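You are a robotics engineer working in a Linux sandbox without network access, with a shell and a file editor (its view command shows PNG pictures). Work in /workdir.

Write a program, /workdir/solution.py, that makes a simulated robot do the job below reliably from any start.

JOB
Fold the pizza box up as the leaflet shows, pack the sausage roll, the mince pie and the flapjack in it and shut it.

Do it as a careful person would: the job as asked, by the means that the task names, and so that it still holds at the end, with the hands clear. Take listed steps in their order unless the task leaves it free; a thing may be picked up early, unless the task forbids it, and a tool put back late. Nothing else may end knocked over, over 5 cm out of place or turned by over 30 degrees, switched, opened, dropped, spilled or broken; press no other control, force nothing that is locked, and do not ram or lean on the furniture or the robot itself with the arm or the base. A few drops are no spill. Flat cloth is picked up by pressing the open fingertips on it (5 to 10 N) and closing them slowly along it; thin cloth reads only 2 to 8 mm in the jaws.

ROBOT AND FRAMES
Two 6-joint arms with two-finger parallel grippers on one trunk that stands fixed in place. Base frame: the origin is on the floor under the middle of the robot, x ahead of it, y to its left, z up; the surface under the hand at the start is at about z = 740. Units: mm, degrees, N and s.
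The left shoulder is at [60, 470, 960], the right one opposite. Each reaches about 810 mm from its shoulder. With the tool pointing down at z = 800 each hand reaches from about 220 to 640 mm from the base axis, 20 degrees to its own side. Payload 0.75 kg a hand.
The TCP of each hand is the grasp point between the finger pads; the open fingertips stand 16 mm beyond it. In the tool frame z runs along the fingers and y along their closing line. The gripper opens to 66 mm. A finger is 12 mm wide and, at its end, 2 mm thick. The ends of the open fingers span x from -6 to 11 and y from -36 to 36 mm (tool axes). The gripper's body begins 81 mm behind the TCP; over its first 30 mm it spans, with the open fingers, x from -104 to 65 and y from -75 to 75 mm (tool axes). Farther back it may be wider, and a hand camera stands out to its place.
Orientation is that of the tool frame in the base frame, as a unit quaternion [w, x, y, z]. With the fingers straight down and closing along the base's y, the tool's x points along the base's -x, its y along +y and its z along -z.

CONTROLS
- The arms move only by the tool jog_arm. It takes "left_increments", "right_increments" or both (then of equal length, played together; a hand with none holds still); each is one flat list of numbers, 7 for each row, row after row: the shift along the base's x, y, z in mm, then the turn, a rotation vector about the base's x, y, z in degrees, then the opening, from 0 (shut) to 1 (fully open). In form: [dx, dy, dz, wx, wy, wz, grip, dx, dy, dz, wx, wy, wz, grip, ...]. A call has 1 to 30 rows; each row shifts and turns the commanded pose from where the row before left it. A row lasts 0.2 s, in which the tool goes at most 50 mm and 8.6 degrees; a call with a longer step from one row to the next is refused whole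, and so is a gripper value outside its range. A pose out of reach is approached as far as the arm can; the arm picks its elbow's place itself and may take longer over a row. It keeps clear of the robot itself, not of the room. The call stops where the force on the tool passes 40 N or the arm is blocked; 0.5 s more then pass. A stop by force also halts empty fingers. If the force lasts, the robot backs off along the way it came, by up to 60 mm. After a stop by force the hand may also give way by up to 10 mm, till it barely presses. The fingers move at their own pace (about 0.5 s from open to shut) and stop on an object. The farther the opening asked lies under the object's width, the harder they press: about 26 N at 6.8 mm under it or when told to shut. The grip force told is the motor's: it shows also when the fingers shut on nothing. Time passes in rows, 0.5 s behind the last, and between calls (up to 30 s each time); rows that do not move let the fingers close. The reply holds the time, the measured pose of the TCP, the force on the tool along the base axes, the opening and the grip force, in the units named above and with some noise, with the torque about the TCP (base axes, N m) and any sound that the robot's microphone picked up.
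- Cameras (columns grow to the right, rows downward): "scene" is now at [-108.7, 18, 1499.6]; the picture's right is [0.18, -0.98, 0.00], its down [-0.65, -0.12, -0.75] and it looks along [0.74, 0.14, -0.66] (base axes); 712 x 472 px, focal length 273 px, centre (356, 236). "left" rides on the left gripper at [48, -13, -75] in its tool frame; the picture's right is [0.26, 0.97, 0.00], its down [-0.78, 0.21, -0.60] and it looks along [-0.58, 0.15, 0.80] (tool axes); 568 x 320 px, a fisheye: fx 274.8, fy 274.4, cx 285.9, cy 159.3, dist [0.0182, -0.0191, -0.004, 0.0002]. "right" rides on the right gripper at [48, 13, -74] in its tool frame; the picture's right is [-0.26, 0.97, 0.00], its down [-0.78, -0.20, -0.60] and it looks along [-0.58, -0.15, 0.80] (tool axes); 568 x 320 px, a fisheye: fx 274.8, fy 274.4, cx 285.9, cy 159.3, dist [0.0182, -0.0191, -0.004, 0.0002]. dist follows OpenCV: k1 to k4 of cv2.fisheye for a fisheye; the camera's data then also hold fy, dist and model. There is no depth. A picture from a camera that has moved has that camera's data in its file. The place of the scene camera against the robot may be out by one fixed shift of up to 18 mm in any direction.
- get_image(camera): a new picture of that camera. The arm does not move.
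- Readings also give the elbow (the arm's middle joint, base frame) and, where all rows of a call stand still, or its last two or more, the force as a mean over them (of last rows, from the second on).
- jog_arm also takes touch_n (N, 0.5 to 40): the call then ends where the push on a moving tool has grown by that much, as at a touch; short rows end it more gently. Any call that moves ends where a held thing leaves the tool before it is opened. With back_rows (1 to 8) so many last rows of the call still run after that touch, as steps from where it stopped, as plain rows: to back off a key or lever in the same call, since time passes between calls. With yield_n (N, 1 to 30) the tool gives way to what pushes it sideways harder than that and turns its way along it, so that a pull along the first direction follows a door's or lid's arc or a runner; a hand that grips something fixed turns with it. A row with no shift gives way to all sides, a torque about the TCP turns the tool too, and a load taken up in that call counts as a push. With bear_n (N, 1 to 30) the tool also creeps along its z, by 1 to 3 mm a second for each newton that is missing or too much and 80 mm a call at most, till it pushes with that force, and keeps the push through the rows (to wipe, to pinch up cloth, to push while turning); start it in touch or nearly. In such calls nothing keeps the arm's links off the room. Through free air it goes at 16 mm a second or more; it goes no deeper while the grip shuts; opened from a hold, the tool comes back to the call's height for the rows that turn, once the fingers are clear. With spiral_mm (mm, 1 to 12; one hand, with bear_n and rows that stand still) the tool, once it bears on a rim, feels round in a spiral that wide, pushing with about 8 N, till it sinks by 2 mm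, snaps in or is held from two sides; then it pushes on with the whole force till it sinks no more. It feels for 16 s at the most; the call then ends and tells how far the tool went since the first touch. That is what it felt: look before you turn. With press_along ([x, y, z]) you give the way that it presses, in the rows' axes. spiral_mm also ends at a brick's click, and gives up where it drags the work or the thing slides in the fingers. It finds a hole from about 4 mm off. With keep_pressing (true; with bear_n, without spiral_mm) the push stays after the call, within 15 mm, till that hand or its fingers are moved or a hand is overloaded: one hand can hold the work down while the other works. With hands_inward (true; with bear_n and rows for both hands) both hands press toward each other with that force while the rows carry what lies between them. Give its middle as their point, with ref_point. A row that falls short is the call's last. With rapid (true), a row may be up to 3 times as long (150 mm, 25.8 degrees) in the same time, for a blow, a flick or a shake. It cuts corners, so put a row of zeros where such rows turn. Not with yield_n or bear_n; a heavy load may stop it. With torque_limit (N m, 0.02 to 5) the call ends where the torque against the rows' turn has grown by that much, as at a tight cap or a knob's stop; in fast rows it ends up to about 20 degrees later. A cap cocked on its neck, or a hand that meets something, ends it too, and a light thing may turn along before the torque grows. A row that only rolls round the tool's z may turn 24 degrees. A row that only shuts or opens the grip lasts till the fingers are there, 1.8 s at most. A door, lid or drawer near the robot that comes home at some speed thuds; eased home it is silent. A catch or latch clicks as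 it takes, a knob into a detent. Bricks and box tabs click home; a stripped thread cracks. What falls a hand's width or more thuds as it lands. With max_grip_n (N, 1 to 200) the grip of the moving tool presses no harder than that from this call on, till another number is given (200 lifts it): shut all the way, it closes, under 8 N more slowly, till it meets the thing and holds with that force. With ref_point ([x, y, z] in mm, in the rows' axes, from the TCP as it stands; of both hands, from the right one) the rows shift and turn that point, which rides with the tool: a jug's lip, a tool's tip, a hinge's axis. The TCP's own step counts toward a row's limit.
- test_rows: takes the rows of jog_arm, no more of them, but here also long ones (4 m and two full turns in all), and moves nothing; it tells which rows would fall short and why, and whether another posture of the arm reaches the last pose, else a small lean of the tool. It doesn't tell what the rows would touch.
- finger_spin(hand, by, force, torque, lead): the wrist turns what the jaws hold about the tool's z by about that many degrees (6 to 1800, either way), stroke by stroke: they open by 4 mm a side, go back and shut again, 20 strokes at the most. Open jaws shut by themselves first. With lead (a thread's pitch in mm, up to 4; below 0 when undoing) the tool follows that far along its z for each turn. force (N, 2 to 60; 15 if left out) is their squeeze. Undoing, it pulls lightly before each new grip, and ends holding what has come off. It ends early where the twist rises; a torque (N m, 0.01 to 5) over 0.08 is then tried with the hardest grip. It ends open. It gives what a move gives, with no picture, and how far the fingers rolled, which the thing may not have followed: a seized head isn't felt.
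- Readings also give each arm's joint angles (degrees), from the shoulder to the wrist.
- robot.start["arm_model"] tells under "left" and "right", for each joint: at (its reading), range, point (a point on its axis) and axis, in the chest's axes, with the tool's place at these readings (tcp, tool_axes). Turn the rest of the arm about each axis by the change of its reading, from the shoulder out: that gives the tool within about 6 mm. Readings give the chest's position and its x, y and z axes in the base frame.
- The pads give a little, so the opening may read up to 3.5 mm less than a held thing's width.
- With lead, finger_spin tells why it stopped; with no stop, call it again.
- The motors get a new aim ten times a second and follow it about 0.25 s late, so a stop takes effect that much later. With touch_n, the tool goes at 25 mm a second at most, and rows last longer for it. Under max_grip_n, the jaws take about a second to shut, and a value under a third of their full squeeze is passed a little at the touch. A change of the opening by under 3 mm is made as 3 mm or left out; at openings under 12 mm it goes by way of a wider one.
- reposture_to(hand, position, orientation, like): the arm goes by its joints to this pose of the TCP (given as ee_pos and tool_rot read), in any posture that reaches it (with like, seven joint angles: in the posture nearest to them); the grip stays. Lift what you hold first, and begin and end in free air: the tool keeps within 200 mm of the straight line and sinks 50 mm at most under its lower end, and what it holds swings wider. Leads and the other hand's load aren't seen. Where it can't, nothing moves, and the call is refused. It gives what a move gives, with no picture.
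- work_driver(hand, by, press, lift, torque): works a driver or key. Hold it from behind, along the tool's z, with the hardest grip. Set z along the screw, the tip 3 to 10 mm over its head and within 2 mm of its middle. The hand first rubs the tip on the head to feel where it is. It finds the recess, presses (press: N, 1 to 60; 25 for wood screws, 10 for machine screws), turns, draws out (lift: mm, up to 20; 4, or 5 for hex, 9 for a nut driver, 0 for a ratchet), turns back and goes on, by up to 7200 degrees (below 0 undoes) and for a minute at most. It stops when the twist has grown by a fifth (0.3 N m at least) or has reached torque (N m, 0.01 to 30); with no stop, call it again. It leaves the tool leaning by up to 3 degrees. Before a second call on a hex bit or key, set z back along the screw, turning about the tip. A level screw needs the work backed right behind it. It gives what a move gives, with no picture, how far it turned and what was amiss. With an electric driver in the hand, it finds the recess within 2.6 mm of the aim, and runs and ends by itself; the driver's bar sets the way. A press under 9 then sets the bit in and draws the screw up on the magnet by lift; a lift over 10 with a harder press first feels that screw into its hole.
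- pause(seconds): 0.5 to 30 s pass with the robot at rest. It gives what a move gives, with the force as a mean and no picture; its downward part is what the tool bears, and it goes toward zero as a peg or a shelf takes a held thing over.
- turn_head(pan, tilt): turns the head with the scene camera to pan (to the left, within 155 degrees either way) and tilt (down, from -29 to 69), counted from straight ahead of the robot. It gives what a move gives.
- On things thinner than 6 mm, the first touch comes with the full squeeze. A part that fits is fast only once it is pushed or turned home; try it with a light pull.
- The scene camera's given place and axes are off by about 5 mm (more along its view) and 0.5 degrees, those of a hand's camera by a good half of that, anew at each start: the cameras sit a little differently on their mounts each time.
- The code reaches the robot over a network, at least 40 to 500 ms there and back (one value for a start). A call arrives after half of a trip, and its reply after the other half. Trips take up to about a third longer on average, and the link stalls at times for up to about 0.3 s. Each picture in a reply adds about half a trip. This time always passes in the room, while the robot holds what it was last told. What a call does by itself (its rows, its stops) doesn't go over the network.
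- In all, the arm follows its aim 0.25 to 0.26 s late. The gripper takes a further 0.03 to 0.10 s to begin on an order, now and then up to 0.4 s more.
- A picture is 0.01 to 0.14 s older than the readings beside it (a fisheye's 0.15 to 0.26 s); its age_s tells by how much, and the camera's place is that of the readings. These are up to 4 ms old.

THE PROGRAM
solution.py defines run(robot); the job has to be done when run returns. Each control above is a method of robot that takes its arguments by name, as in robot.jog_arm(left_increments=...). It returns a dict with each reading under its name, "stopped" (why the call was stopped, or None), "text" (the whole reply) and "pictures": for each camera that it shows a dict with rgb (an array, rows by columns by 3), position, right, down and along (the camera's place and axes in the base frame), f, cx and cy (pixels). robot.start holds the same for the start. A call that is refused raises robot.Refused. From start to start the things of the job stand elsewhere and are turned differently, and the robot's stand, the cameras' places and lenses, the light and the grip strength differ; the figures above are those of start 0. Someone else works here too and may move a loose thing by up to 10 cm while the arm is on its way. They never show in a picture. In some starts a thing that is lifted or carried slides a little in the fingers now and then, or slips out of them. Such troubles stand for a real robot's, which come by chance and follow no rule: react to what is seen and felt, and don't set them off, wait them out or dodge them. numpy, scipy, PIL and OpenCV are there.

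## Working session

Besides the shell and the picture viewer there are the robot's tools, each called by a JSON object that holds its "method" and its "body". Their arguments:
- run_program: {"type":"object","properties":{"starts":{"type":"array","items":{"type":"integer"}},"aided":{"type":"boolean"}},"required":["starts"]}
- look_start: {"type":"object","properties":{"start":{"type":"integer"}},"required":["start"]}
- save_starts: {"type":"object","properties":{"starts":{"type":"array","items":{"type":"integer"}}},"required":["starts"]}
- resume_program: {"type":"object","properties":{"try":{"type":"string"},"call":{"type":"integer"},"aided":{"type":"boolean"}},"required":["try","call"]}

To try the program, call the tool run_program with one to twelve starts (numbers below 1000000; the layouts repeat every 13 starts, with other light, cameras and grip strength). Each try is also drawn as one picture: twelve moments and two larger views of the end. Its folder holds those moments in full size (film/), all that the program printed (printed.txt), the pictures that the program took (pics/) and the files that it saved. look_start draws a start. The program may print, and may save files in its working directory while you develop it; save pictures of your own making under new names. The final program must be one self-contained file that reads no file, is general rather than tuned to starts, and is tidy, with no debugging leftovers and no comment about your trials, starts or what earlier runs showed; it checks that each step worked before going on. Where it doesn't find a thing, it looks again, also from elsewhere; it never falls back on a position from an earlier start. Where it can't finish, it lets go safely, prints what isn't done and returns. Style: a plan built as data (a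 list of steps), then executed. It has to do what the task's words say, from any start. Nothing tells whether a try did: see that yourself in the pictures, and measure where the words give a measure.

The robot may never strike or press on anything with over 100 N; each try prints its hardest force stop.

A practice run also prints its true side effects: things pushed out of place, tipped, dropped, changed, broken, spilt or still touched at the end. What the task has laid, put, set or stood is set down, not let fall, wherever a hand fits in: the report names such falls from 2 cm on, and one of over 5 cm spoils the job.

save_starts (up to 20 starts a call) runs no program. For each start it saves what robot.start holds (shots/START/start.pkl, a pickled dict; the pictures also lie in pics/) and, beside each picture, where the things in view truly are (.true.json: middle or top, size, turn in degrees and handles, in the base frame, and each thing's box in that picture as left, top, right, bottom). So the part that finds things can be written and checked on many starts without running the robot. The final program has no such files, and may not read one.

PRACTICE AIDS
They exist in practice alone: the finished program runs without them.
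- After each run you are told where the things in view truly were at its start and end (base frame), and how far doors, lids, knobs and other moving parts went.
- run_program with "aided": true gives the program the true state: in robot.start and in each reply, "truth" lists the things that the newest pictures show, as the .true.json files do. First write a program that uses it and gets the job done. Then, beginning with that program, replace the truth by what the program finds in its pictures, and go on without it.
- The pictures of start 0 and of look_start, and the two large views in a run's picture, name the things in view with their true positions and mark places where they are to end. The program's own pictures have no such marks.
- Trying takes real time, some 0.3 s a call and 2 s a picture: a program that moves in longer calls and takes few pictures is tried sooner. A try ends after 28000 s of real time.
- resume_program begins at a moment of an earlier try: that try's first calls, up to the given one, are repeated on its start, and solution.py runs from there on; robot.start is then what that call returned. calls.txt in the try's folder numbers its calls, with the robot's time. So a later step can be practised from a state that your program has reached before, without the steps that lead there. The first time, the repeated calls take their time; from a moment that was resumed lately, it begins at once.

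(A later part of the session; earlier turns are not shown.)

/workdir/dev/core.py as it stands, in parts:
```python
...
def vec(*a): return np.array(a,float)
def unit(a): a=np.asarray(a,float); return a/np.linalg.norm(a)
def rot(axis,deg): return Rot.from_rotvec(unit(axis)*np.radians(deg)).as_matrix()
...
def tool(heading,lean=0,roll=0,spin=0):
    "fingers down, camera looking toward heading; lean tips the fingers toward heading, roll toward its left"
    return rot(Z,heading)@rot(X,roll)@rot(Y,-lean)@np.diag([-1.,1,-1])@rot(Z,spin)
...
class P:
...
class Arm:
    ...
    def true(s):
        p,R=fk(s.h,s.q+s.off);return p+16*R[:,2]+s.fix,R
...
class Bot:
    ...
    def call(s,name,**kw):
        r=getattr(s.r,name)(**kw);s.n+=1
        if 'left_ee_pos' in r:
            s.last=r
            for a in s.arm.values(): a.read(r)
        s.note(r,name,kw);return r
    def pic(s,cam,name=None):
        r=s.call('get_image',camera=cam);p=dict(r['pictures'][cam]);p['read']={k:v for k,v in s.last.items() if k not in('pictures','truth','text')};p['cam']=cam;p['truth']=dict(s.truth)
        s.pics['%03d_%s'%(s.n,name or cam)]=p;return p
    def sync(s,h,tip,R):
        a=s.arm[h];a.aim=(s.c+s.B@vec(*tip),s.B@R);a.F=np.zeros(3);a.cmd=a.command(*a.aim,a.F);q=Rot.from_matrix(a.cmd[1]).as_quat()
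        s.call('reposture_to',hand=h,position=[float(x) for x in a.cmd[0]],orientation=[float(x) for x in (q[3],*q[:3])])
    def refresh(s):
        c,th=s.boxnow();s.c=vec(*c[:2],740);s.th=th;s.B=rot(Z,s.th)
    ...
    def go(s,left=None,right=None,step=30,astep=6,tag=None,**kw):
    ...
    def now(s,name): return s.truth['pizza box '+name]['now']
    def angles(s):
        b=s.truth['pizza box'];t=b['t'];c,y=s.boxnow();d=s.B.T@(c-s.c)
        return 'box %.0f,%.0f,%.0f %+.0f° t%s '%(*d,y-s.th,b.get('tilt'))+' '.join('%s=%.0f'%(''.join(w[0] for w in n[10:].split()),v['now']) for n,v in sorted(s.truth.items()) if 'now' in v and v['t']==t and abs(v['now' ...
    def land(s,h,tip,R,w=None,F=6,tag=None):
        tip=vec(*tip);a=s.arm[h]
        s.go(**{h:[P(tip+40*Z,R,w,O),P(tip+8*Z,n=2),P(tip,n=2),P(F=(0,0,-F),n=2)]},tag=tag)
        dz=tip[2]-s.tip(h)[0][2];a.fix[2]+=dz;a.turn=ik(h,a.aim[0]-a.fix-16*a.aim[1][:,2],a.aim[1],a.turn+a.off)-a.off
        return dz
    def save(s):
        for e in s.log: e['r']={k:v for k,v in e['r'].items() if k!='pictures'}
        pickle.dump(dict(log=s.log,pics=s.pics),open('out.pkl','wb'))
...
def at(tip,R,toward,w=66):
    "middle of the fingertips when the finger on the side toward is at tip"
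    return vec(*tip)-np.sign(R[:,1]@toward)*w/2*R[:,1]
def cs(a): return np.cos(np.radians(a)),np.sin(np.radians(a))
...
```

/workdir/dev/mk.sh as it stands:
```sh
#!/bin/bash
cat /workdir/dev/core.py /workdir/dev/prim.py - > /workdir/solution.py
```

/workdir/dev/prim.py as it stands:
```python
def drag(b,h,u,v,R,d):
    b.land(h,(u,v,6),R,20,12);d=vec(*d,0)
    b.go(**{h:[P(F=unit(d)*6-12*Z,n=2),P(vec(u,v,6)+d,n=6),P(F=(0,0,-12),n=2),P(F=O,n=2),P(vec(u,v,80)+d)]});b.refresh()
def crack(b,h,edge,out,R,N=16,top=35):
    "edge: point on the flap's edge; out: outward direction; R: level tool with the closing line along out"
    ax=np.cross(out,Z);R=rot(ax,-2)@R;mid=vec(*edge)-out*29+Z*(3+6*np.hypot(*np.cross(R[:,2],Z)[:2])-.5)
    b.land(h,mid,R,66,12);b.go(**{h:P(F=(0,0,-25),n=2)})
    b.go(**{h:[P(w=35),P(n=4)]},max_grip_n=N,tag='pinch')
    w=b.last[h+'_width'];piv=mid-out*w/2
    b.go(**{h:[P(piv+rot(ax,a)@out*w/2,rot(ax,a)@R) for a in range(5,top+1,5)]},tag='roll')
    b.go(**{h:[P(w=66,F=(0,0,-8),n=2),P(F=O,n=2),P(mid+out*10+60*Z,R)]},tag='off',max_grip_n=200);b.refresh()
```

{"method": "run_program", "body": {"starts": [4], "aided": true}}

```text
start 4: the program ran to its end; ended at 165 s after 33 calls; force stops 2, the hardest at 41 N; side effects: bake box is still touched; picture: runs/025_start4/film.png
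truly, at the start (base frame, mm): pizza box middle [397.0, -62.0, 742.0], turned 180.0 degrees; sausage roll middle [317.0, 378.0, 759.0], turned -167.0 degrees; pizza box inside top [397.0, -63.0, 743.0], turned 180.0 degrees; mince pie middle [330.0, 294.0, 759.0], turned -171.0 degrees; flapjack middle [343.0, 210.0, 757.0], turned -176.0 degrees; pizza box right front ear middle [294.0, 51.0, 742.0], turned to 0.0 degrees (shut 90.0, open 0.0); pizza box right side middle [293.0, -61.0, 742.0], turned to -0.0 degrees (shut 90.0, open 0.0); pizza box front wall middle [398.0, 48.0, 742.0], turned to -0.0 degrees (shut 90.0, open 0.0); pizza box wall top middle [398.0, 74.0, 742.0], turned to 0.0 degrees (shut 90.0, open 0.0); pizza box inner wall middle [398.0, 99.0, 742.0], turned to 0.0 degrees (shut 90.0, open 0.0); slate board middle [330.0, 294.0, 744.0], turned -171.0 degrees; pizza box right back ear middle [293.0, -170.0, 742.0], turned to -0.0 degrees (shut 90.0, open 0.0); pizza box back wall middle [397.0, -171.0, 742.0], turned to -0.0 degrees (shut 90.0, open 0.0); pizza box left front ear middle [502.0, 49.0, 742.0], turned to 0.0 degrees (shut 90.0, open 0.0); pizza box left side middle [501.0, -62.0, 742.0], turned to -0.0 degrees (shut 90.0, open 0.0); pizza box left back ear middle [501.0, -171.0, 742.0], turned to -0.0 degrees (shut 90.0, open 0.0)
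truly, at the end (base frame, mm): pizza box middle [444.0, -63.0, 741.0], turned -178.0 degrees; sausage roll middle [317.0, 378.0, 759.0], turned -167.0 degrees; pizza box inside top [444.0, -65.0, 743.0], turned -178.0 degrees; mince pie middle [330.0, 294.0, 759.0], turned -171.0 degrees; flapjack middle [343.0, 210.0, 757.0], turned -176.0 degrees; pizza box front wall middle [439.0, 46.0, 742.0], turned to 0.1 degrees (shut 90.0, open 0.0); pizza box right side middle [358.0, -67.0, 764.0], turned to 78.4 degrees (shut 90.0, open 0.0); pizza box right back ear middle [362.0, -176.0, 763.0], turned to -1.7 degrees (shut 90.0, open 0.0); pizza box wall top middle [438.0, 72.0, 742.0], turned to 0.0 degrees (shut 90.0, open 0.0); pizza box inner wall middle [437.0, 97.0, 742.0], turned to -0.0 degrees (shut 90.0, open 0.0); pizza box right front ear middle [352.0, 45.0, 763.0], turned to -1.7 degrees (shut 90.0, open 0.0); pizza box left side middle [548.0, -59.0, 742.0], turned to 0.0 degrees (shut 90.0, open 0.0); pizza box back wall middle [448.0, -173.0, 741.0], turned to 0.0 degrees (shut 90.0, open 0.0); pizza box right lid wing middle [358.0, -283.0, 742.0], turned to 0.0 degrees (shut 90.0, open 0.0); pizza box lid middle [453.0, -277.0, 741.0], turned to -0.0 degrees (shut 90.0, open 0.0); pizza box left back ear middle [552.0, -168.0, 742.0], turned to 0.0 degrees (shut 90.0, open 0.0)
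truly, parts that move: pizza box right front ear turns from 90 (shut) to 0 (open) degrees: 0 at the start, -13.6 to 0 on the way, -1.7 at the end; pizza box right side turns from 90 (shut) to 0 (open) degrees: -0 at the start, -0 to 140.1 on the way, 78.4 at the end; pizza box front wall turns from 90 (shut) to 0 (open) degrees: -0 at the start, -0 to 0.1 on the way, 0.1 at the end; pizza box wall top turns from 90 (shut) to 0 (open) degrees: 0 at the start, 0 to 0 on the way, 0 at the end; pizza box inner wall turns from 90 (shut) to 0 (open) degrees: 0 at the start, 0 to 0 on the way, -0 at the end; pizza box right back ear turns from 90 (shut) to 0 (open) degrees: -0 at the start, -13.6 to 0.1 on the way, -1.7 at the end; pizza box back wall turns from 90 (shut) to 0 (open) degrees: -0 at the start, -0 to 0.1 on the way, 0 at the end; pizza box left front ear turns from 90 (shut) to 0 (open) degrees: 0 at the start, 0 to 0.1 on the way, 0 at the end
#8 pinch r [-96.1 -46.    3.2] e [ 1.3 -1.  -0.4] F [ 1  1 29] w 58.8 14.5 box -1,-0,1 +0° t0 
#9 roll r [-86.1 -49.   15.9] e [ 6.  -4.  -4.6] F [-1 -2 21] w 40.5 0.0 box -2,-0,1 +0° t0 rs=15
#10 off r [-107.2  -43.3   64. ] e [0.2 1.7 0.4] F [ 6  8 -5] w 65.7 0.0 box 2,3,2 +0° t0 rs=15
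#13 90 r [-52.9 -46.   41.8] e [-0.9 -1.   0.1] F [-11  -9   3] w 66.0 1.6 box 3,-2,1 +2° t0 rs=74
   back box 3,-1,1 +2° t0 rs=38
#15 90 r [-51.9 -45.7  43.2] e [ 0.1 -0.7  1.5] F [-10  -7   4] w 66.0 1.2 box 3,-2,1 +2° t0 rs=74
#16 waited r [-47.2 -45.8  43.3] e [ 4.8 -0.8  1.6] F [-6 -3  4] w 66.0 1.1 box 4,-2,1 +2° t0 rs=81
   back box 4,-2,1 +2° t0 rs=47
#18 90 r [-49.4 -45.8  44.5] e [ 2.6 -0.8  2.8] F [-8 -6  3] w 66.0 0.9 box 4,-2,1 +2° t0 rs=78
   back box 4,-2,1 +2° t0 rs=47
#20 120 r [-40.3 -44.5  38.6] e [-3.6  0.5 -0.1] F [-10  -6   7] w 66.0 1.1 box 4,-2,1 +2° t0 rs=95
   back box 5,-3,1 +3° t0 rs=50
#22 140 r [-33.7 -43.5  32.4] e [-5.4  1.5 -0.1] F [-11  -6  10] w 66.0 1.1 box 5,-3,1 +3° t0 rs=111
   back box 6,-3,1 +4° t0 rs=56
#25 160 r [-24.4 -44.6  27.4] e [-1.9  0.4  3.5] F [-12 -11  19] w 66.0 1.0 box 6,-3,1 +4° t0 rbe=-6 rfe=-6 rs=138
   back box 6,-3,1 +4° t0 rs=70
  #27 stopped in row 17 (right hand): the force on the tool passed its limit at 40 N (the readings are from after the stop); the commanded pose is now the measured one
#27 178 r [-23.2 -45.2  27.1] e [0. 0. 0.] F [0 0 6] w 66.0 1.3 box 8,-3,1 +4° t0 rbe=-14 rfe=-14 rs=140
   back box 8,-3,1 +4° t0 rbe=-1 rfe=-1 rs=77
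  #30 stopped in row 16 (right hand): the force on the tool passed its limit at 41 N (the readings are from after the stop); the commanded pose is now the measured one
#30 178 r [-25.6 -46.5  24. ] e [0. 0. 0.] F [-1  0  6] w 66.0 0.8 box 9,-2,1 +4° t0 rbe=-9 rfe=-9 rs=138
#31 waited r [-26.4 -45.9  25.7] e [-0.8  0.6  1.6] F [-1  0  6] w 65.7 0.0 box 11,-1,1 +4° t0 rbe=-2 rfe=-2 rs=128
   back box 15,1,1 +4° t0 rbe=-2 rfe=-2 rs=78
box 15,1,1 +4° t0 rbe=-2 rfe=-2 rs=78
```

```bash
cd /workdir; ls runs/025_start4/film; python - <<'E'
from PIL import Image
import glob
f=sorted(glob.glob('runs/025_start4/film/*'));im=Image.open(f[8]);print(im.size)
E
```

```text
00_0s.png
01_8s.png
02_24s.png
03_31s.png
04_37s.png
05_72s.png
06_84s.png
07_91s.png
08_98s.png
09_106s.png
10_165s.png
11_165s.png
(640, 400)
```

View /workdir/runs/025_start4/film.png

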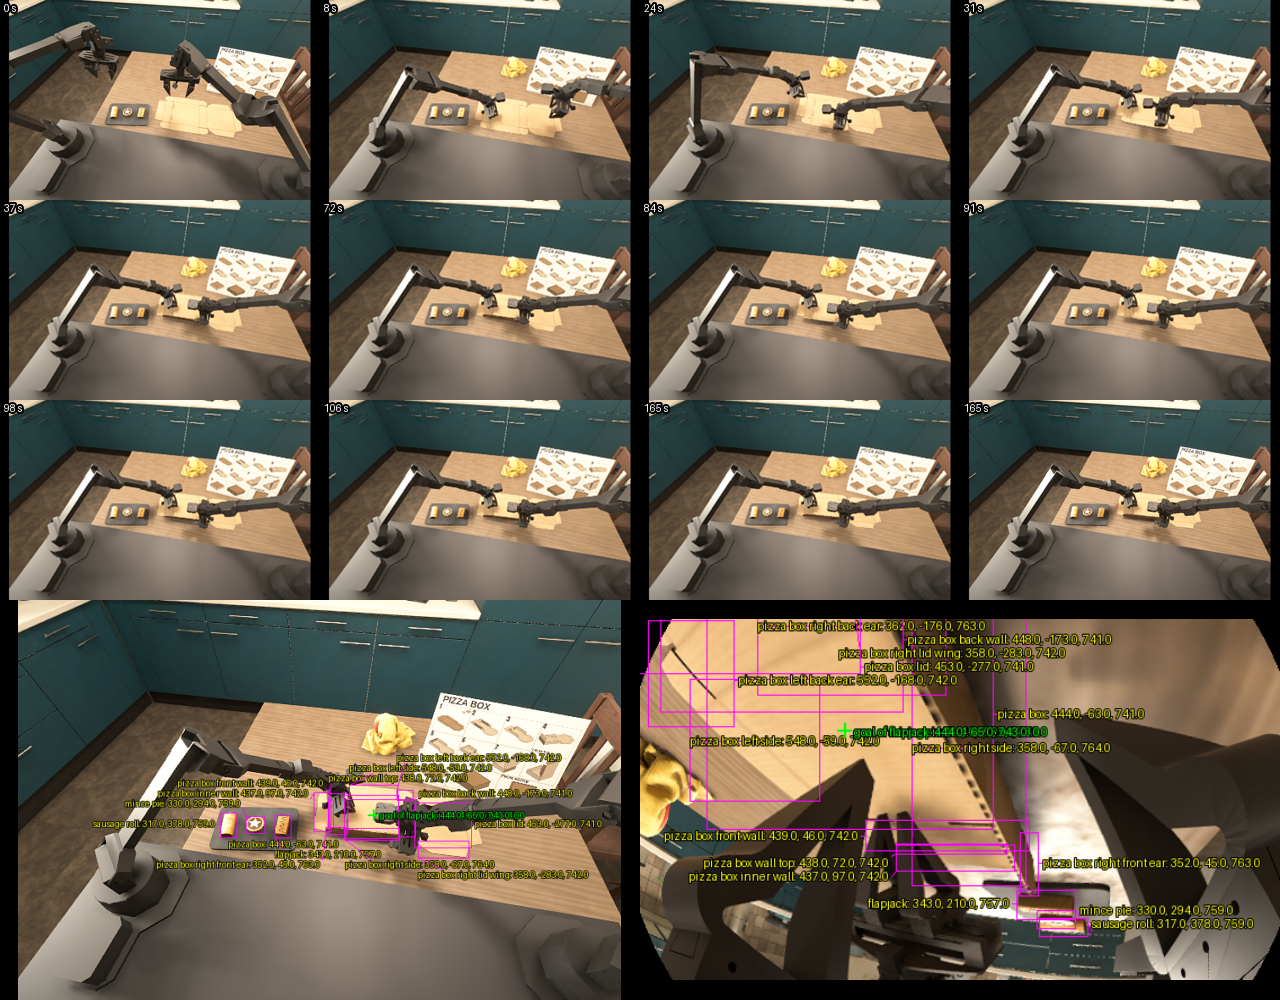

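```bash
cd /workdir; python - <<'E'
from PIL import Image
import glob
f=sorted(glob.glob('runs/025_start4/film/*'))
a=Image.open(f[0]).crop((120,30,440,210)).resize((1120,630),Image.LANCZOS)
b=Image.open(f[8]).crop((250,130,570,280)).resize((1120,525),Image.LANCZOS)
m=Image.new('RGB',(1120,1155));m.paste(a,(0,0));m.paste(b,(0,630));m=m.point(lambda v:255*(v/255)**.65);m.resize((900,928)).save('pics/m.png')
E
```

```text
(no output)
```

View /workdir/pics/m.png

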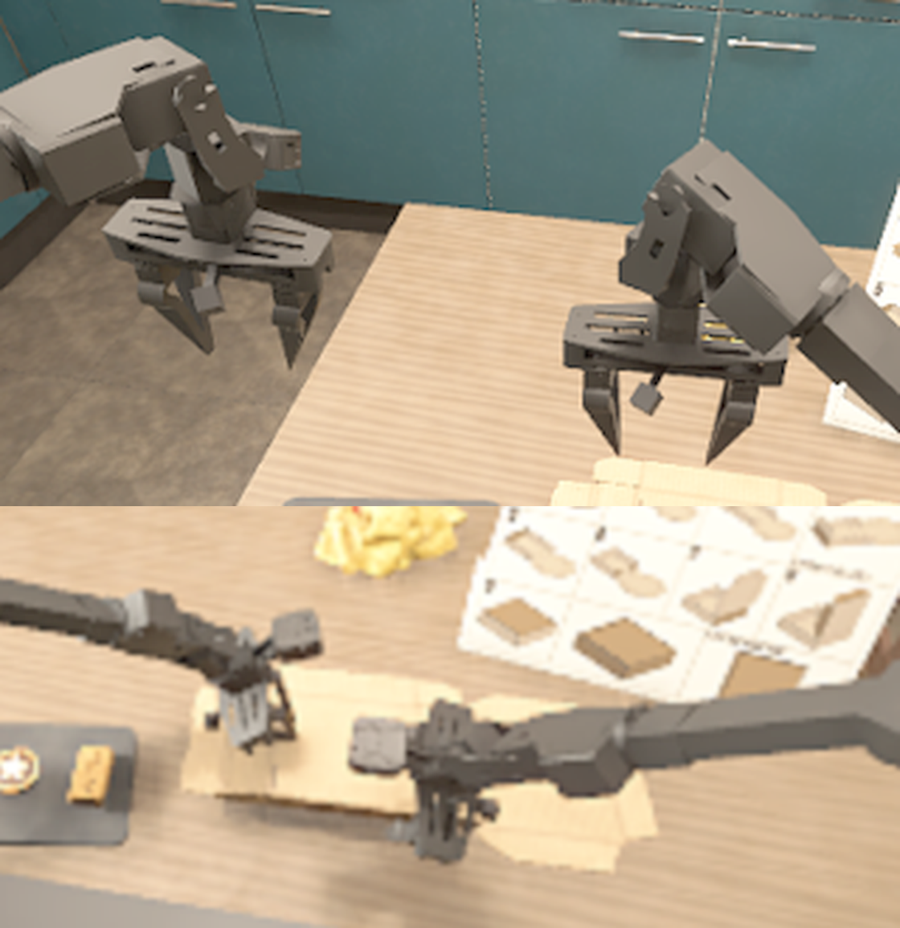

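```bash
cd /workdir; cat >> dev/prim.py <<'E'
def side(b,s,holds=1):
    h='right';v=-45;out=s*X
    crack(b,h,(s*126.4,v,0),out,tool(90,10 if s<0 else 25))
    b.land('left',(-s*20,55,6),tool(-80,40),20,20)
    nrm=lambda a:-out*cs(a)[1]+Z*cs(a)[0];R=tool(90,20 if s<0 else 30,18*s)
    def arc(a,r,f=0): return P(at(out*(81.4+r*cs(a)[0])+vec(0,v,1.5+r*cs(a)[1])-2*nrm(a),R,out),R,66,f*nrm(a))
    b.go(right=[arc(60,80),arc(25,62),arc(6,56),arc(10,31)],step=12)
    A=np.arange(10,151,7);f=lambda a:min(1,(a-10)/35)*8
    b.go(right=[arc(a,30,f(a)) for a in A],left=[P(F=(s*f(a)*cs(a)[1]*.8,0,-20)) for a in A],tag='crease')
    for _ in range(holds): b.call('pause',seconds=30);print(b.angles())
    A=np.arange(140,50,-10);g=lambda a:max(0,7-(150-a)/9)
    b.go(right=[arc(a,30,g(a)) for a in A]+[arc(55,40),arc(75,110)],left=[P(F=(s*g(a)*cs(a)[1]*.8,0,-20)) for a in A]+[P(F=O,n=2),P((0,120,110))]);print('   back',b.angles());b.refresh()
def home(b):
    b.sync('right',(-20,-200,180),tool(80,10));b.sync('left',(0,200,180),tool(-80,30))
E
dev/mk.sh <<'E'
def exp(b):
    home(b)
    drag(b,'left',-10,40,tool(-75,35),(15,-38));b.go(left=P((10,140,100)))
    side(b,-1,6);side(b,1,1);b.pic('scene');print('MARK',b.n,b.c,b.th)
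E
```

```text
(no output)
```

{"method": "run_program", "body": {"starts": [4], "aided": true}}

```text
start 4: the program ran to its end; ended at 280 s after 31 calls; force stops 2, the hardest at 49 N; side effects: none; picture: runs/026_start4/film.png
truly, at the start (base frame, mm): pizza box middle [397.0, -62.0, 742.0], turned 180.0 degrees; sausage roll middle [317.0, 378.0, 759.0], turned -167.0 degrees; pizza box inside top [397.0, -63.0, 743.0], turned 180.0 degrees; mince pie middle [330.0, 294.0, 759.0], turned -171.0 degrees; flapjack middle [343.0, 210.0, 757.0], turned -176.0 degrees; pizza box right front ear middle [294.0, 51.0, 742.0], turned to 0.0 degrees (shut 90.0, open 0.0); pizza box right side middle [293.0, -61.0, 742.0], turned to -0.0 degrees (shut 90.0, open 0.0); pizza box front wall middle [398.0, 48.0, 742.0], turned to -0.0 degrees (shut 90.0, open 0.0); pizza box wall top middle [398.0, 74.0, 742.0], turned to 0.0 degrees (shut 90.0, open 0.0); pizza box inner wall middle [398.0, 99.0, 742.0], turned to 0.0 degrees (shut 90.0, open 0.0); slate board middle [330.0, 294.0, 744.0], turned -171.0 degrees; pizza box right back ear middle [293.0, -170.0, 742.0], turned to -0.0 degrees (shut 90.0, open 0.0); pizza box back wall middle [397.0, -171.0, 742.0], turned to -0.0 degrees (shut 90.0, open 0.0); pizza box left front ear middle [502.0, 49.0, 742.0], turned to 0.0 degrees (shut 90.0, open 0.0); pizza box left side middle [501.0, -62.0, 742.0], turned to -0.0 degrees (shut 90.0, open 0.0); pizza box left back ear middle [501.0, -171.0, 742.0], turned to -0.0 degrees (shut 90.0, open 0.0)
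truly, at the end (base frame, mm): pizza box middle [416.0, -103.0, 742.0], turned -175.0 degrees; sausage roll middle [317.0, 378.0, 759.0], turned -167.0 degrees; pizza box inside top [416.0, -105.0, 743.0], turned -175.0 degrees; mince pie middle [330.0, 294.0, 759.0], turned -171.0 degrees; flapjack middle [343.0, 210.0, 757.0], turned -176.0 degrees; pizza box wall top middle [404.0, 32.0, 742.0], turned to 0.0 degrees (shut 90.0, open 0.0); pizza box inner wall middle [401.0, 57.0, 742.0], turned to -0.0 degrees (shut 90.0, open 0.0); pizza box front wall middle [406.0, 6.0, 742.0], turned to 0.6 degrees (shut 90.0, open 0.0); pizza box left side middle [520.0, -93.0, 742.0], turned to 0.0 degrees (shut 90.0, open 0.0); pizza box right front ear middle [303.0, -1.0, 748.0], turned to 0.0 degrees (shut 90.0, open 0.0); pizza box left back ear middle [529.0, -202.0, 742.0], turned to 0.6 degrees (shut 90.0, open 0.0); pizza box left front ear middle [509.0, 18.0, 742.0], turned to 1.0 degrees (shut 90.0, open 0.0); pizza box back wall middle [426.0, -212.0, 742.0], turned to -0.0 degrees (shut 90.0, open 0.0); pizza box right side middle [313.0, -112.0, 748.0], turned to 17.9 degrees (shut 90.0, open 0.0); pizza box left lid wing middle [529.0, -310.0, 742.0], turned to 0.0 degrees (shut 90.0, open 0.0); pizza box right back ear middle [323.0, -220.0, 748.0], turned to 0.0 degrees (shut 90.0, open 0.0)
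truly, parts that move: pizza box right front ear turns from 90 (shut) to 0 (open) degrees: 0 at the start, 0 to 0 on the way, 0 at the end; pizza box right side turns from 90 (shut) to 0 (open) degrees: -0 at the start, -0 to 43.6 on the way, 17.9 at the end; pizza box front wall turns from 90 (shut) to 0 (open) degrees: -0 at the start, -0 to 1.1 on the way, 0.6 at the end; pizza box wall top turns from 90 (shut) to 0 (open) degrees: 0 at the start, 0 to 0 on the way, 0 at the end; pizza box inner wall turns from 90 (shut) to 0 (open) degrees: 0 at the start, 0 to 0 on the way, -0 at the end; pizza box right back ear turns from 90 (shut) to 0 (open) degrees: -0 at the start, -0 to -0 on the way, 0 at the end; pizza box back wall turns from 90 (shut) to 0 (open) degrees: -0 at the start, -0 to -0 on the way, -0 at the end; pizza box left front ear turns from 90 (shut) to 0 (open) degrees: 0 at the start, 0 to 1.1 on the way, 1 at the end
#8 pinch r [-95.9 -45.    3.2] e [ 1.5 -0.  -0.4] F [-1 -1 27] w 60.0 15.2 box -1,-0,1 +0° t0 
#9 roll r [-91.3 -48.8  19.1] e [ 0.7 -3.8 -1.7] F [-8 -8 28] w 51.9 9.1 box -1,-0,1 +0° t0 rs=44
#10 off r [-106.6  -43.6   64.4] e [0.8 1.4 0.9] F [ 6  7 -4] w 66.0 0.0 box 5,3,2 -0° t0 rs=17
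  #12 stopped in row 13 (right hand): the force on the tool passed its limit at 49 N (the readings are from after the stop); the commanded pose is now the measured one
  #13 stopped in row 3 (right hand): the force on the tool passed its limit at 48 N (the readings are from after the stop); the commanded pose is now the measured one
#13 crease l [20.8 53.3  7.6] e [0. 0. 0.] F [-1  1 -1] w 19.5 0.1 box 1,-1,2 +0° t0 rs=17
#13 crease r [-88.6 -48.2  15.9] e [0. 0. 0.] F [ 6  2 -2] w 65.4 0.1 box 1,-1,2 +0° t0 rs=17
box 1,-1,2 +0° t0 rs=17
box 1,-1,2 +0° t0 rs=17
box 1,-1,2 +0° t0 rs=17
box 1,-1,2 +0° t0 rs=17
box 1,-1,2 +0° t0 rs=17
box 1,-1,2 +0° t0 rs=17
   back box 16,3,2 +7° t0 fw=1 lfe=1 rs=18
#23 pinch r [ 92.4 -42.9   4. ] e [-5.   2.1 -1.1] F [ 4  2 21] w 36.9 3.8 box -4,0,2 -0° t0 lfe=1 rs=18
#24 roll r [ 79.2 -38.6  14.8] e [-14.8   6.4  -0.8] F [6 3 9] w 33.9 0.1 box -12,-3,1 -1° t0 lfe=1 rs=18
#25 off r [ 93.7 -42.8  63.6] e [-13.7   2.2  -1.5] F [-12  -6   2] w 65.7 0.0 box -22,-4,2 -1° t0 lfe=1 rs=18
#28 crease l [-21.7  51.8   5.9] e [-1.7 -3.2 -0.1] F [-6  6 25] w 19.8 0.3 box 2,-3,1 +0° t0 lfe=1 rs=18
#28 crease r [ -0.8 -36.1  19.8] e [-25.8   8.9  -8.6] F [10  4 -6] w 65.7 0.1 box 2,-3,1 +0° t0 lfe=1 rs=18
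box 3,-3,1 +0° t0 lfe=1 rs=18
   back box 2,-2,2 +0° t0 lfe=1 rs=18
MARK 31 [ 416. -103.  740.] 5.071382278942124
```

```bash
cd /workdir; cat > dev/prim.py <<'E'
def drag(b,h,u,v,R,d):
    b.land(h,(u,v,6),R,20,12);d=vec(*d,0)
    b.go(**{h:[P(F=unit(d)*6-12*Z,n=2),P(vec(u,v,6)+d,n=6),P(F=(0,0,-12),n=2),P(F=O,n=2),P(vec(u,v,80)+d)]});b.refresh()
def share(b,h,out):
    F=vec(*b.last[h+'_force']);T=vec(*b.last[h+'_ft_torque'])-np.cross(.016*b.arm[h].true()[1][:,2],F)
    return -T@np.cross(b.B@out,Z)/(.033*max(F[2],10))
def low(R): return 6*abs(R[2,0])
def crack(b,h,edge,out,R0,N=16,top=35):
    "edge: point on the flap's edge; out: outward direction; R: level tool with the closing line along out"
    ax=np.cross(out,Z);r=-4.5;mid=vec(*edge)-out*28+Z*(2.5+low(R0))
    b.land(h,mid,rot(ax,r)@R0,66,12);b.go(**{h:P(F=(0,0,-22),n=2)});sh=[share(b,h,out)]
    while sh[-1]<.6 and r<3:
        r+=.7;b.go(**{h:P(R=rot(ax,r)@R0)});sh.append(share(b,h,out))
    R=rot(ax,r)@R0;print('level',r,np.round(sh,1))
    b.go(**{h:[P(mid-out*3,w=40,F=(0,0,-24)),P(n=4)]},max_grip_n=N,tag='pinch')
    w=b.last[h+'_width'];piv=mid-out*33
    b.go(**{h:[P(piv+rot(ax,a)@out*w/2,rot(ax,a)@R) for a in range(5,top+1,5)]},tag='roll')
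    b.go(**{h:[P(w=66,F=(0,0,-8),n=2),P(F=O,n=2),P(mid+out*10+60*Z,R)]},max_grip_n=200);print(b.angles());b.refresh()
def side(b,s,holds=1):
    h='right';v=-45;out=s*X;name='left side' if s>0 else 'right side'
    for _ in range(3):
        if b.now(name)<8: crack(b,h,(s*126.4,v,0),out,tool(90,10 if s<0 else 25))
    b.land('left',(-s*20,55,6),tool(-80,40),20,20)
    nrm=lambda a:-out*cs(a)[1]+Z*cs(a)[0];R=tool(90,15 if s<0 else 30,18*s)
    def arc(a,r,f=0): return P(at(out*(81.4+r*cs(a)[0])+vec(0,v,1.5+r*cs(a)[1])-2*nrm(a),R,out),R,66,f*nrm(a))
    T=lambda r,z:at(out*(81.4+r)+vec(0,v,z+low(R)),R,out)
    print('dz',b.land(h,T(54,0),R,66,5))
    b.go(right=[P(F=O),P(T(54,4),n=2),P(T(44,4),n=2),P(T(31,5),n=2)],tag='under')
    A=np.arange(17,151,7);f=lambda a:min(1,(a-10)/35)*8
    b.go(right=[arc(a,30,f(a)) for a in A],left=[P(F=(s*f(a)*cs(a)[1]*.8,0,-20)) for a in A],tag='crease')
    for _ in range(holds): b.call('pause',seconds=30);print(b.angles())
    A=np.arange(140,50,-10);g=lambda a:max(0,7-(150-a)/9)
    b.go(right=[arc(a,30,g(a)) for a in A]+[arc(55,40),arc(75,110)],left=[P(F=(s*g(a)*cs(a)[1]*.8,0,-20)) for a in A]+[P(F=O,n=2),P((0,120,110))]);print('   back',b.angles());b.refresh()
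def home(b):
    b.sync('right',(-20,-200,180),tool(80,10));b.sync('left',(0,200,180),tool(-80,30))
E
dev/mk.sh <<'E'
def exp(b):
    home(b)
    drag(b,'left',-10,40,tool(-75,35),(15,-38));b.go(left=P((10,140,100)))
    side(b,-1,6);side(b,1,1);b.pic('scene');print('MARK',b.n,b.c,b.th)
E
```

```text
(no output)
```

{"method": "run_program", "body": {"starts": [4], "aided": true}}

```text
start 4: the program ran to its end; ended at 317 s after 63 calls; force stops 2, the hardest at 40 N; side effects: none; picture: runs/027_start4/film.png
truly, at the start (base frame, mm): pizza box middle [397.0, -62.0, 742.0], turned 180.0 degrees; sausage roll middle [317.0, 378.0, 759.0], turned -167.0 degrees; pizza box inside top [397.0, -63.0, 743.0], turned 180.0 degrees; mince pie middle [330.0, 294.0, 759.0], turned -171.0 degrees; flapjack middle [343.0, 210.0, 757.0], turned -176.0 degrees; pizza box right front ear middle [294.0, 51.0, 742.0], turned to 0.0 degrees (shut 90.0, open 0.0); pizza box right side middle [293.0, -61.0, 742.0], turned to -0.0 degrees (shut 90.0, open 0.0); pizza box front wall middle [398.0, 48.0, 742.0], turned to -0.0 degrees (shut 90.0, open 0.0); pizza box wall top middle [398.0, 74.0, 742.0], turned to 0.0 degrees (shut 90.0, open 0.0); pizza box inner wall middle [398.0, 99.0, 742.0], turned to 0.0 degrees (shut 90.0, open 0.0); slate board middle [330.0, 294.0, 744.0], turned -171.0 degrees; pizza box right back ear middle [293.0, -170.0, 742.0], turned to -0.0 degrees (shut 90.0, open 0.0); pizza box back wall middle [397.0, -171.0, 742.0], turned to -0.0 degrees (shut 90.0, open 0.0); pizza box left front ear middle [502.0, 49.0, 742.0], turned to 0.0 degrees (shut 90.0, open 0.0); pizza box left side middle [501.0, -62.0, 742.0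], turned to -0.0 degrees (shut 90.0, open 0.0); pizza box left back ear middle [501.0, -171.0, 742.0], turned to -0.0 degrees (shut 90.0, open 0.0)
truly, at the end (base frame, mm): pizza box middle [374.0, -113.0, 742.0], turned -180.0 degrees; sausage roll middle [317.0, 378.0, 759.0], turned -167.0 degrees; pizza box inside top [374.0, -114.0, 743.0], turned -180.0 degrees; mince pie middle [330.0, 294.0, 759.0], turned -171.0 degrees; flapjack middle [343.0, 210.0, 757.0], turned -176.0 degrees; pizza box left back ear middle [478.0, -221.0, 742.0], turned to 1.2 degrees (shut 90.0, open 0.0); pizza box left side middle [478.0, -112.0, 742.0], turned to 0.0 degrees (shut 90.0, open 0.0); pizza box wall top middle [373.0, 23.0, 742.0], turned to 0.0 degrees (shut 90.0, open 0.0); pizza box front wall middle [373.0, -3.0, 742.0], turned to 0.4 degrees (shut 90.0, open 0.0); pizza box inner wall middle [373.0, 48.0, 742.0], turned to -0.0 degrees (shut 90.0, open 0.0); pizza box back wall middle [374.0, -222.0, 742.0], turned to 0.0 degrees (shut 90.0, open 0.0); pizza box right front ear middle [284.0, -2.0, 764.0], turned to -12.2 degrees (shut 90.0, open 0.0); pizza box left front ear middle [477.0, 0.0, 742.0], turned to 0.1 degrees (shut 90.0, open 0.0); pizza box right side middle [291.0, -113.0, 764.0], turned to 86.4 degrees (shut 90.0, open 0.0); pizza box right back ear middle [286.0, -221.0, 764.0], turned to -12.2 degrees (shut 90.0, open 0.0); pizza box left lid wing middle [469.0, -329.0, 742.0], turned to 0.0 degrees (shut 90.0, open 0.0)
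truly, parts that move: pizza box right front ear turns from 90 (shut) to 0 (open) degrees: 0 at the start, -26.6 to 0 on the way, -12.2 at the end; pizza box right side turns from 90 (shut) to 0 (open) degrees: -0 at the start, -0 to 145.5 on the way, 86.4 at the end; pizza box front wall turns from 90 (shut) to 0 (open) degrees: -0 at the start, -0 to 0.4 on the way, 0.4 at the end; pizza box wall top turns from 90 (shut) to 0 (open) degrees: 0 at the start, 0 to 0 on the way, 0 at the end; pizza box inner wall turns from 90 (shut) to 0 (open) degrees: 0 at the start, 0 to 0 on the way, -0 at the end; pizza box right back ear turns from 90 (shut) to 0 (open) degrees: -0 at the start, -26.5 to -0 on the way, -12.2 at the end; pizza box back wall turns from 90 (shut) to 0 (open) degrees: -0 at the start, -0 to 0.1 on the way, 0 at the end; pizza box left front ear turns from 90 (shut) to 0 (open) degrees: 0 at the start, 0 to 0.1 on the way, 0.1 at the end
   3.8] e [ 1.4 -5.3 -1.2] F [5 3 9] w 50.1 7.0 box -4,0,1 -0° t0 rfe=-12 rs=87
#31 roll r [ 82.6 -45.9  18.7] e [-3.4 -0.9 -0.7] F [7 3 9] w 38.4 0.0 box -16,-5,1 -2° t0 ls=1 rfe=-12 rs=87
  #32 right hand out of reach, approached as far as the arm can: row 5 (row 5: the arm can't take that pose from this posture; short by 23.0 mm and 4.0 degrees)
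box -22,-7,1 -2° t0 ls=1 rfe=-12 rs=87
level 0.40000000000000036 [-1.  -0.3 -0.2 -0.3 -0.2 -0.1  0.   1.1]
#42 pinch r [ 90.  -44.3   3.1] e [-5.4  0.7 -1.9] F [ 3  2 12] w 40.8 4.1 box 1,3,1 +0° t0 lbe=1 rfe=-12 rs=87
  #43 right hand out of reach, approached as far as the arm can: row 7 (row 7: joint 6 at its end (1 is at the shoulder); short by 4.0 mm and 6.0 degrees)
#43 roll r [ 81.1 -38.7  17.2] e [0. 0. 0.] F [4 0 8] w 38.1 0.1 box -6,-0,1 +0° t0 lbe=1 rbe=-12 rfe=-12 rs=87
  JOINT LIMIT right [  36.1   34.5  109.9  114.     6.5 -175.6]
  JOINT LIMIT right [  36.1   34.9  110.2  114.     6.3 -175.6]
  JOINT LIMIT right [  36.1   34.5  109.9  114.     6.5 -175.6]
  JOINT LIMIT right [  36.1   34.1  109.7  114.1    6.7 -175.6]
box -23,3,2 +0° t0 lbe=1 rfe=-12 rs=86
  #45 stopped in row 8 (right hand): the force on the tool passed its limit at 40 N (the readings are from after the stop); the commanded pose is now the measured one
level 0.40000000000000036 [-0.4 -0.3 -0.1 -0.2 -0.2 -0.   0.4  1.1]
#54 pinch r [ 87.5 -38.7   1. ] e [-7.9  6.3 -4.1] F [-4 -1 24] w 42.3 5.2 box 3,3,1 -0° t0 lbe=1 rbe=-12 rfe=-12 rs=86
  #55 right hand out of reach, approached as far as the arm can: row 6 (row 6: the arm can't take that pose from this posture; short by 13.0 mm and 4.0 degrees)
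#55 roll r [ 79.1 -38.   13.2] e [0. 0. 0.] F [3 2 8] w 39.3 0.1 box -2,-4,1 -1° t0 lbe=1 rbe=-12 rfe=-12 rs=86
box -12,-11,2 -1° t0 lbe=1 rfe=-12 rs=86
  #58 stopped in row 10 (right hand): the force on the tool passed its limit at 40 N (the readings are from after the stop); the commanded pose is now the measured one
dz -0.9547672995000589
#59 under r [ 81.9 -45.   14.2] e [ 0.9  0.  -3.8] F [11  5 -5] w 66.0 0.1 box 6,-2,1 +2° t0 lbe=1 rbe=-12 rfe=-12 rs=86
#60 crease l [-6.3 56.7  8. ] e [13.7  1.7  2. ] F [-1  1 -1] w 19.5 0.0 box 6,-2,2 +2° t0 lbe=1 rbe=-12 rfe=-12 rs=86
#60 crease r [ 13.1 -43.8  16.8] e [-11.9   1.2 -11.6] F [0 0 4] w 66.0 0.0 box 6,-2,2 +2° t0 lbe=1 rbe=-12 rfe=-12 rs=86
box 6,-2,1 +2° t0 lbe=1 rbe=-12 rfe=-12 rs=86
   back box 6,-2,2 +2° t0 lbe=1 rbe=-12 rfe=-12 rs=86
MARK 63 [ 374. -113.  740.] 0.0
```

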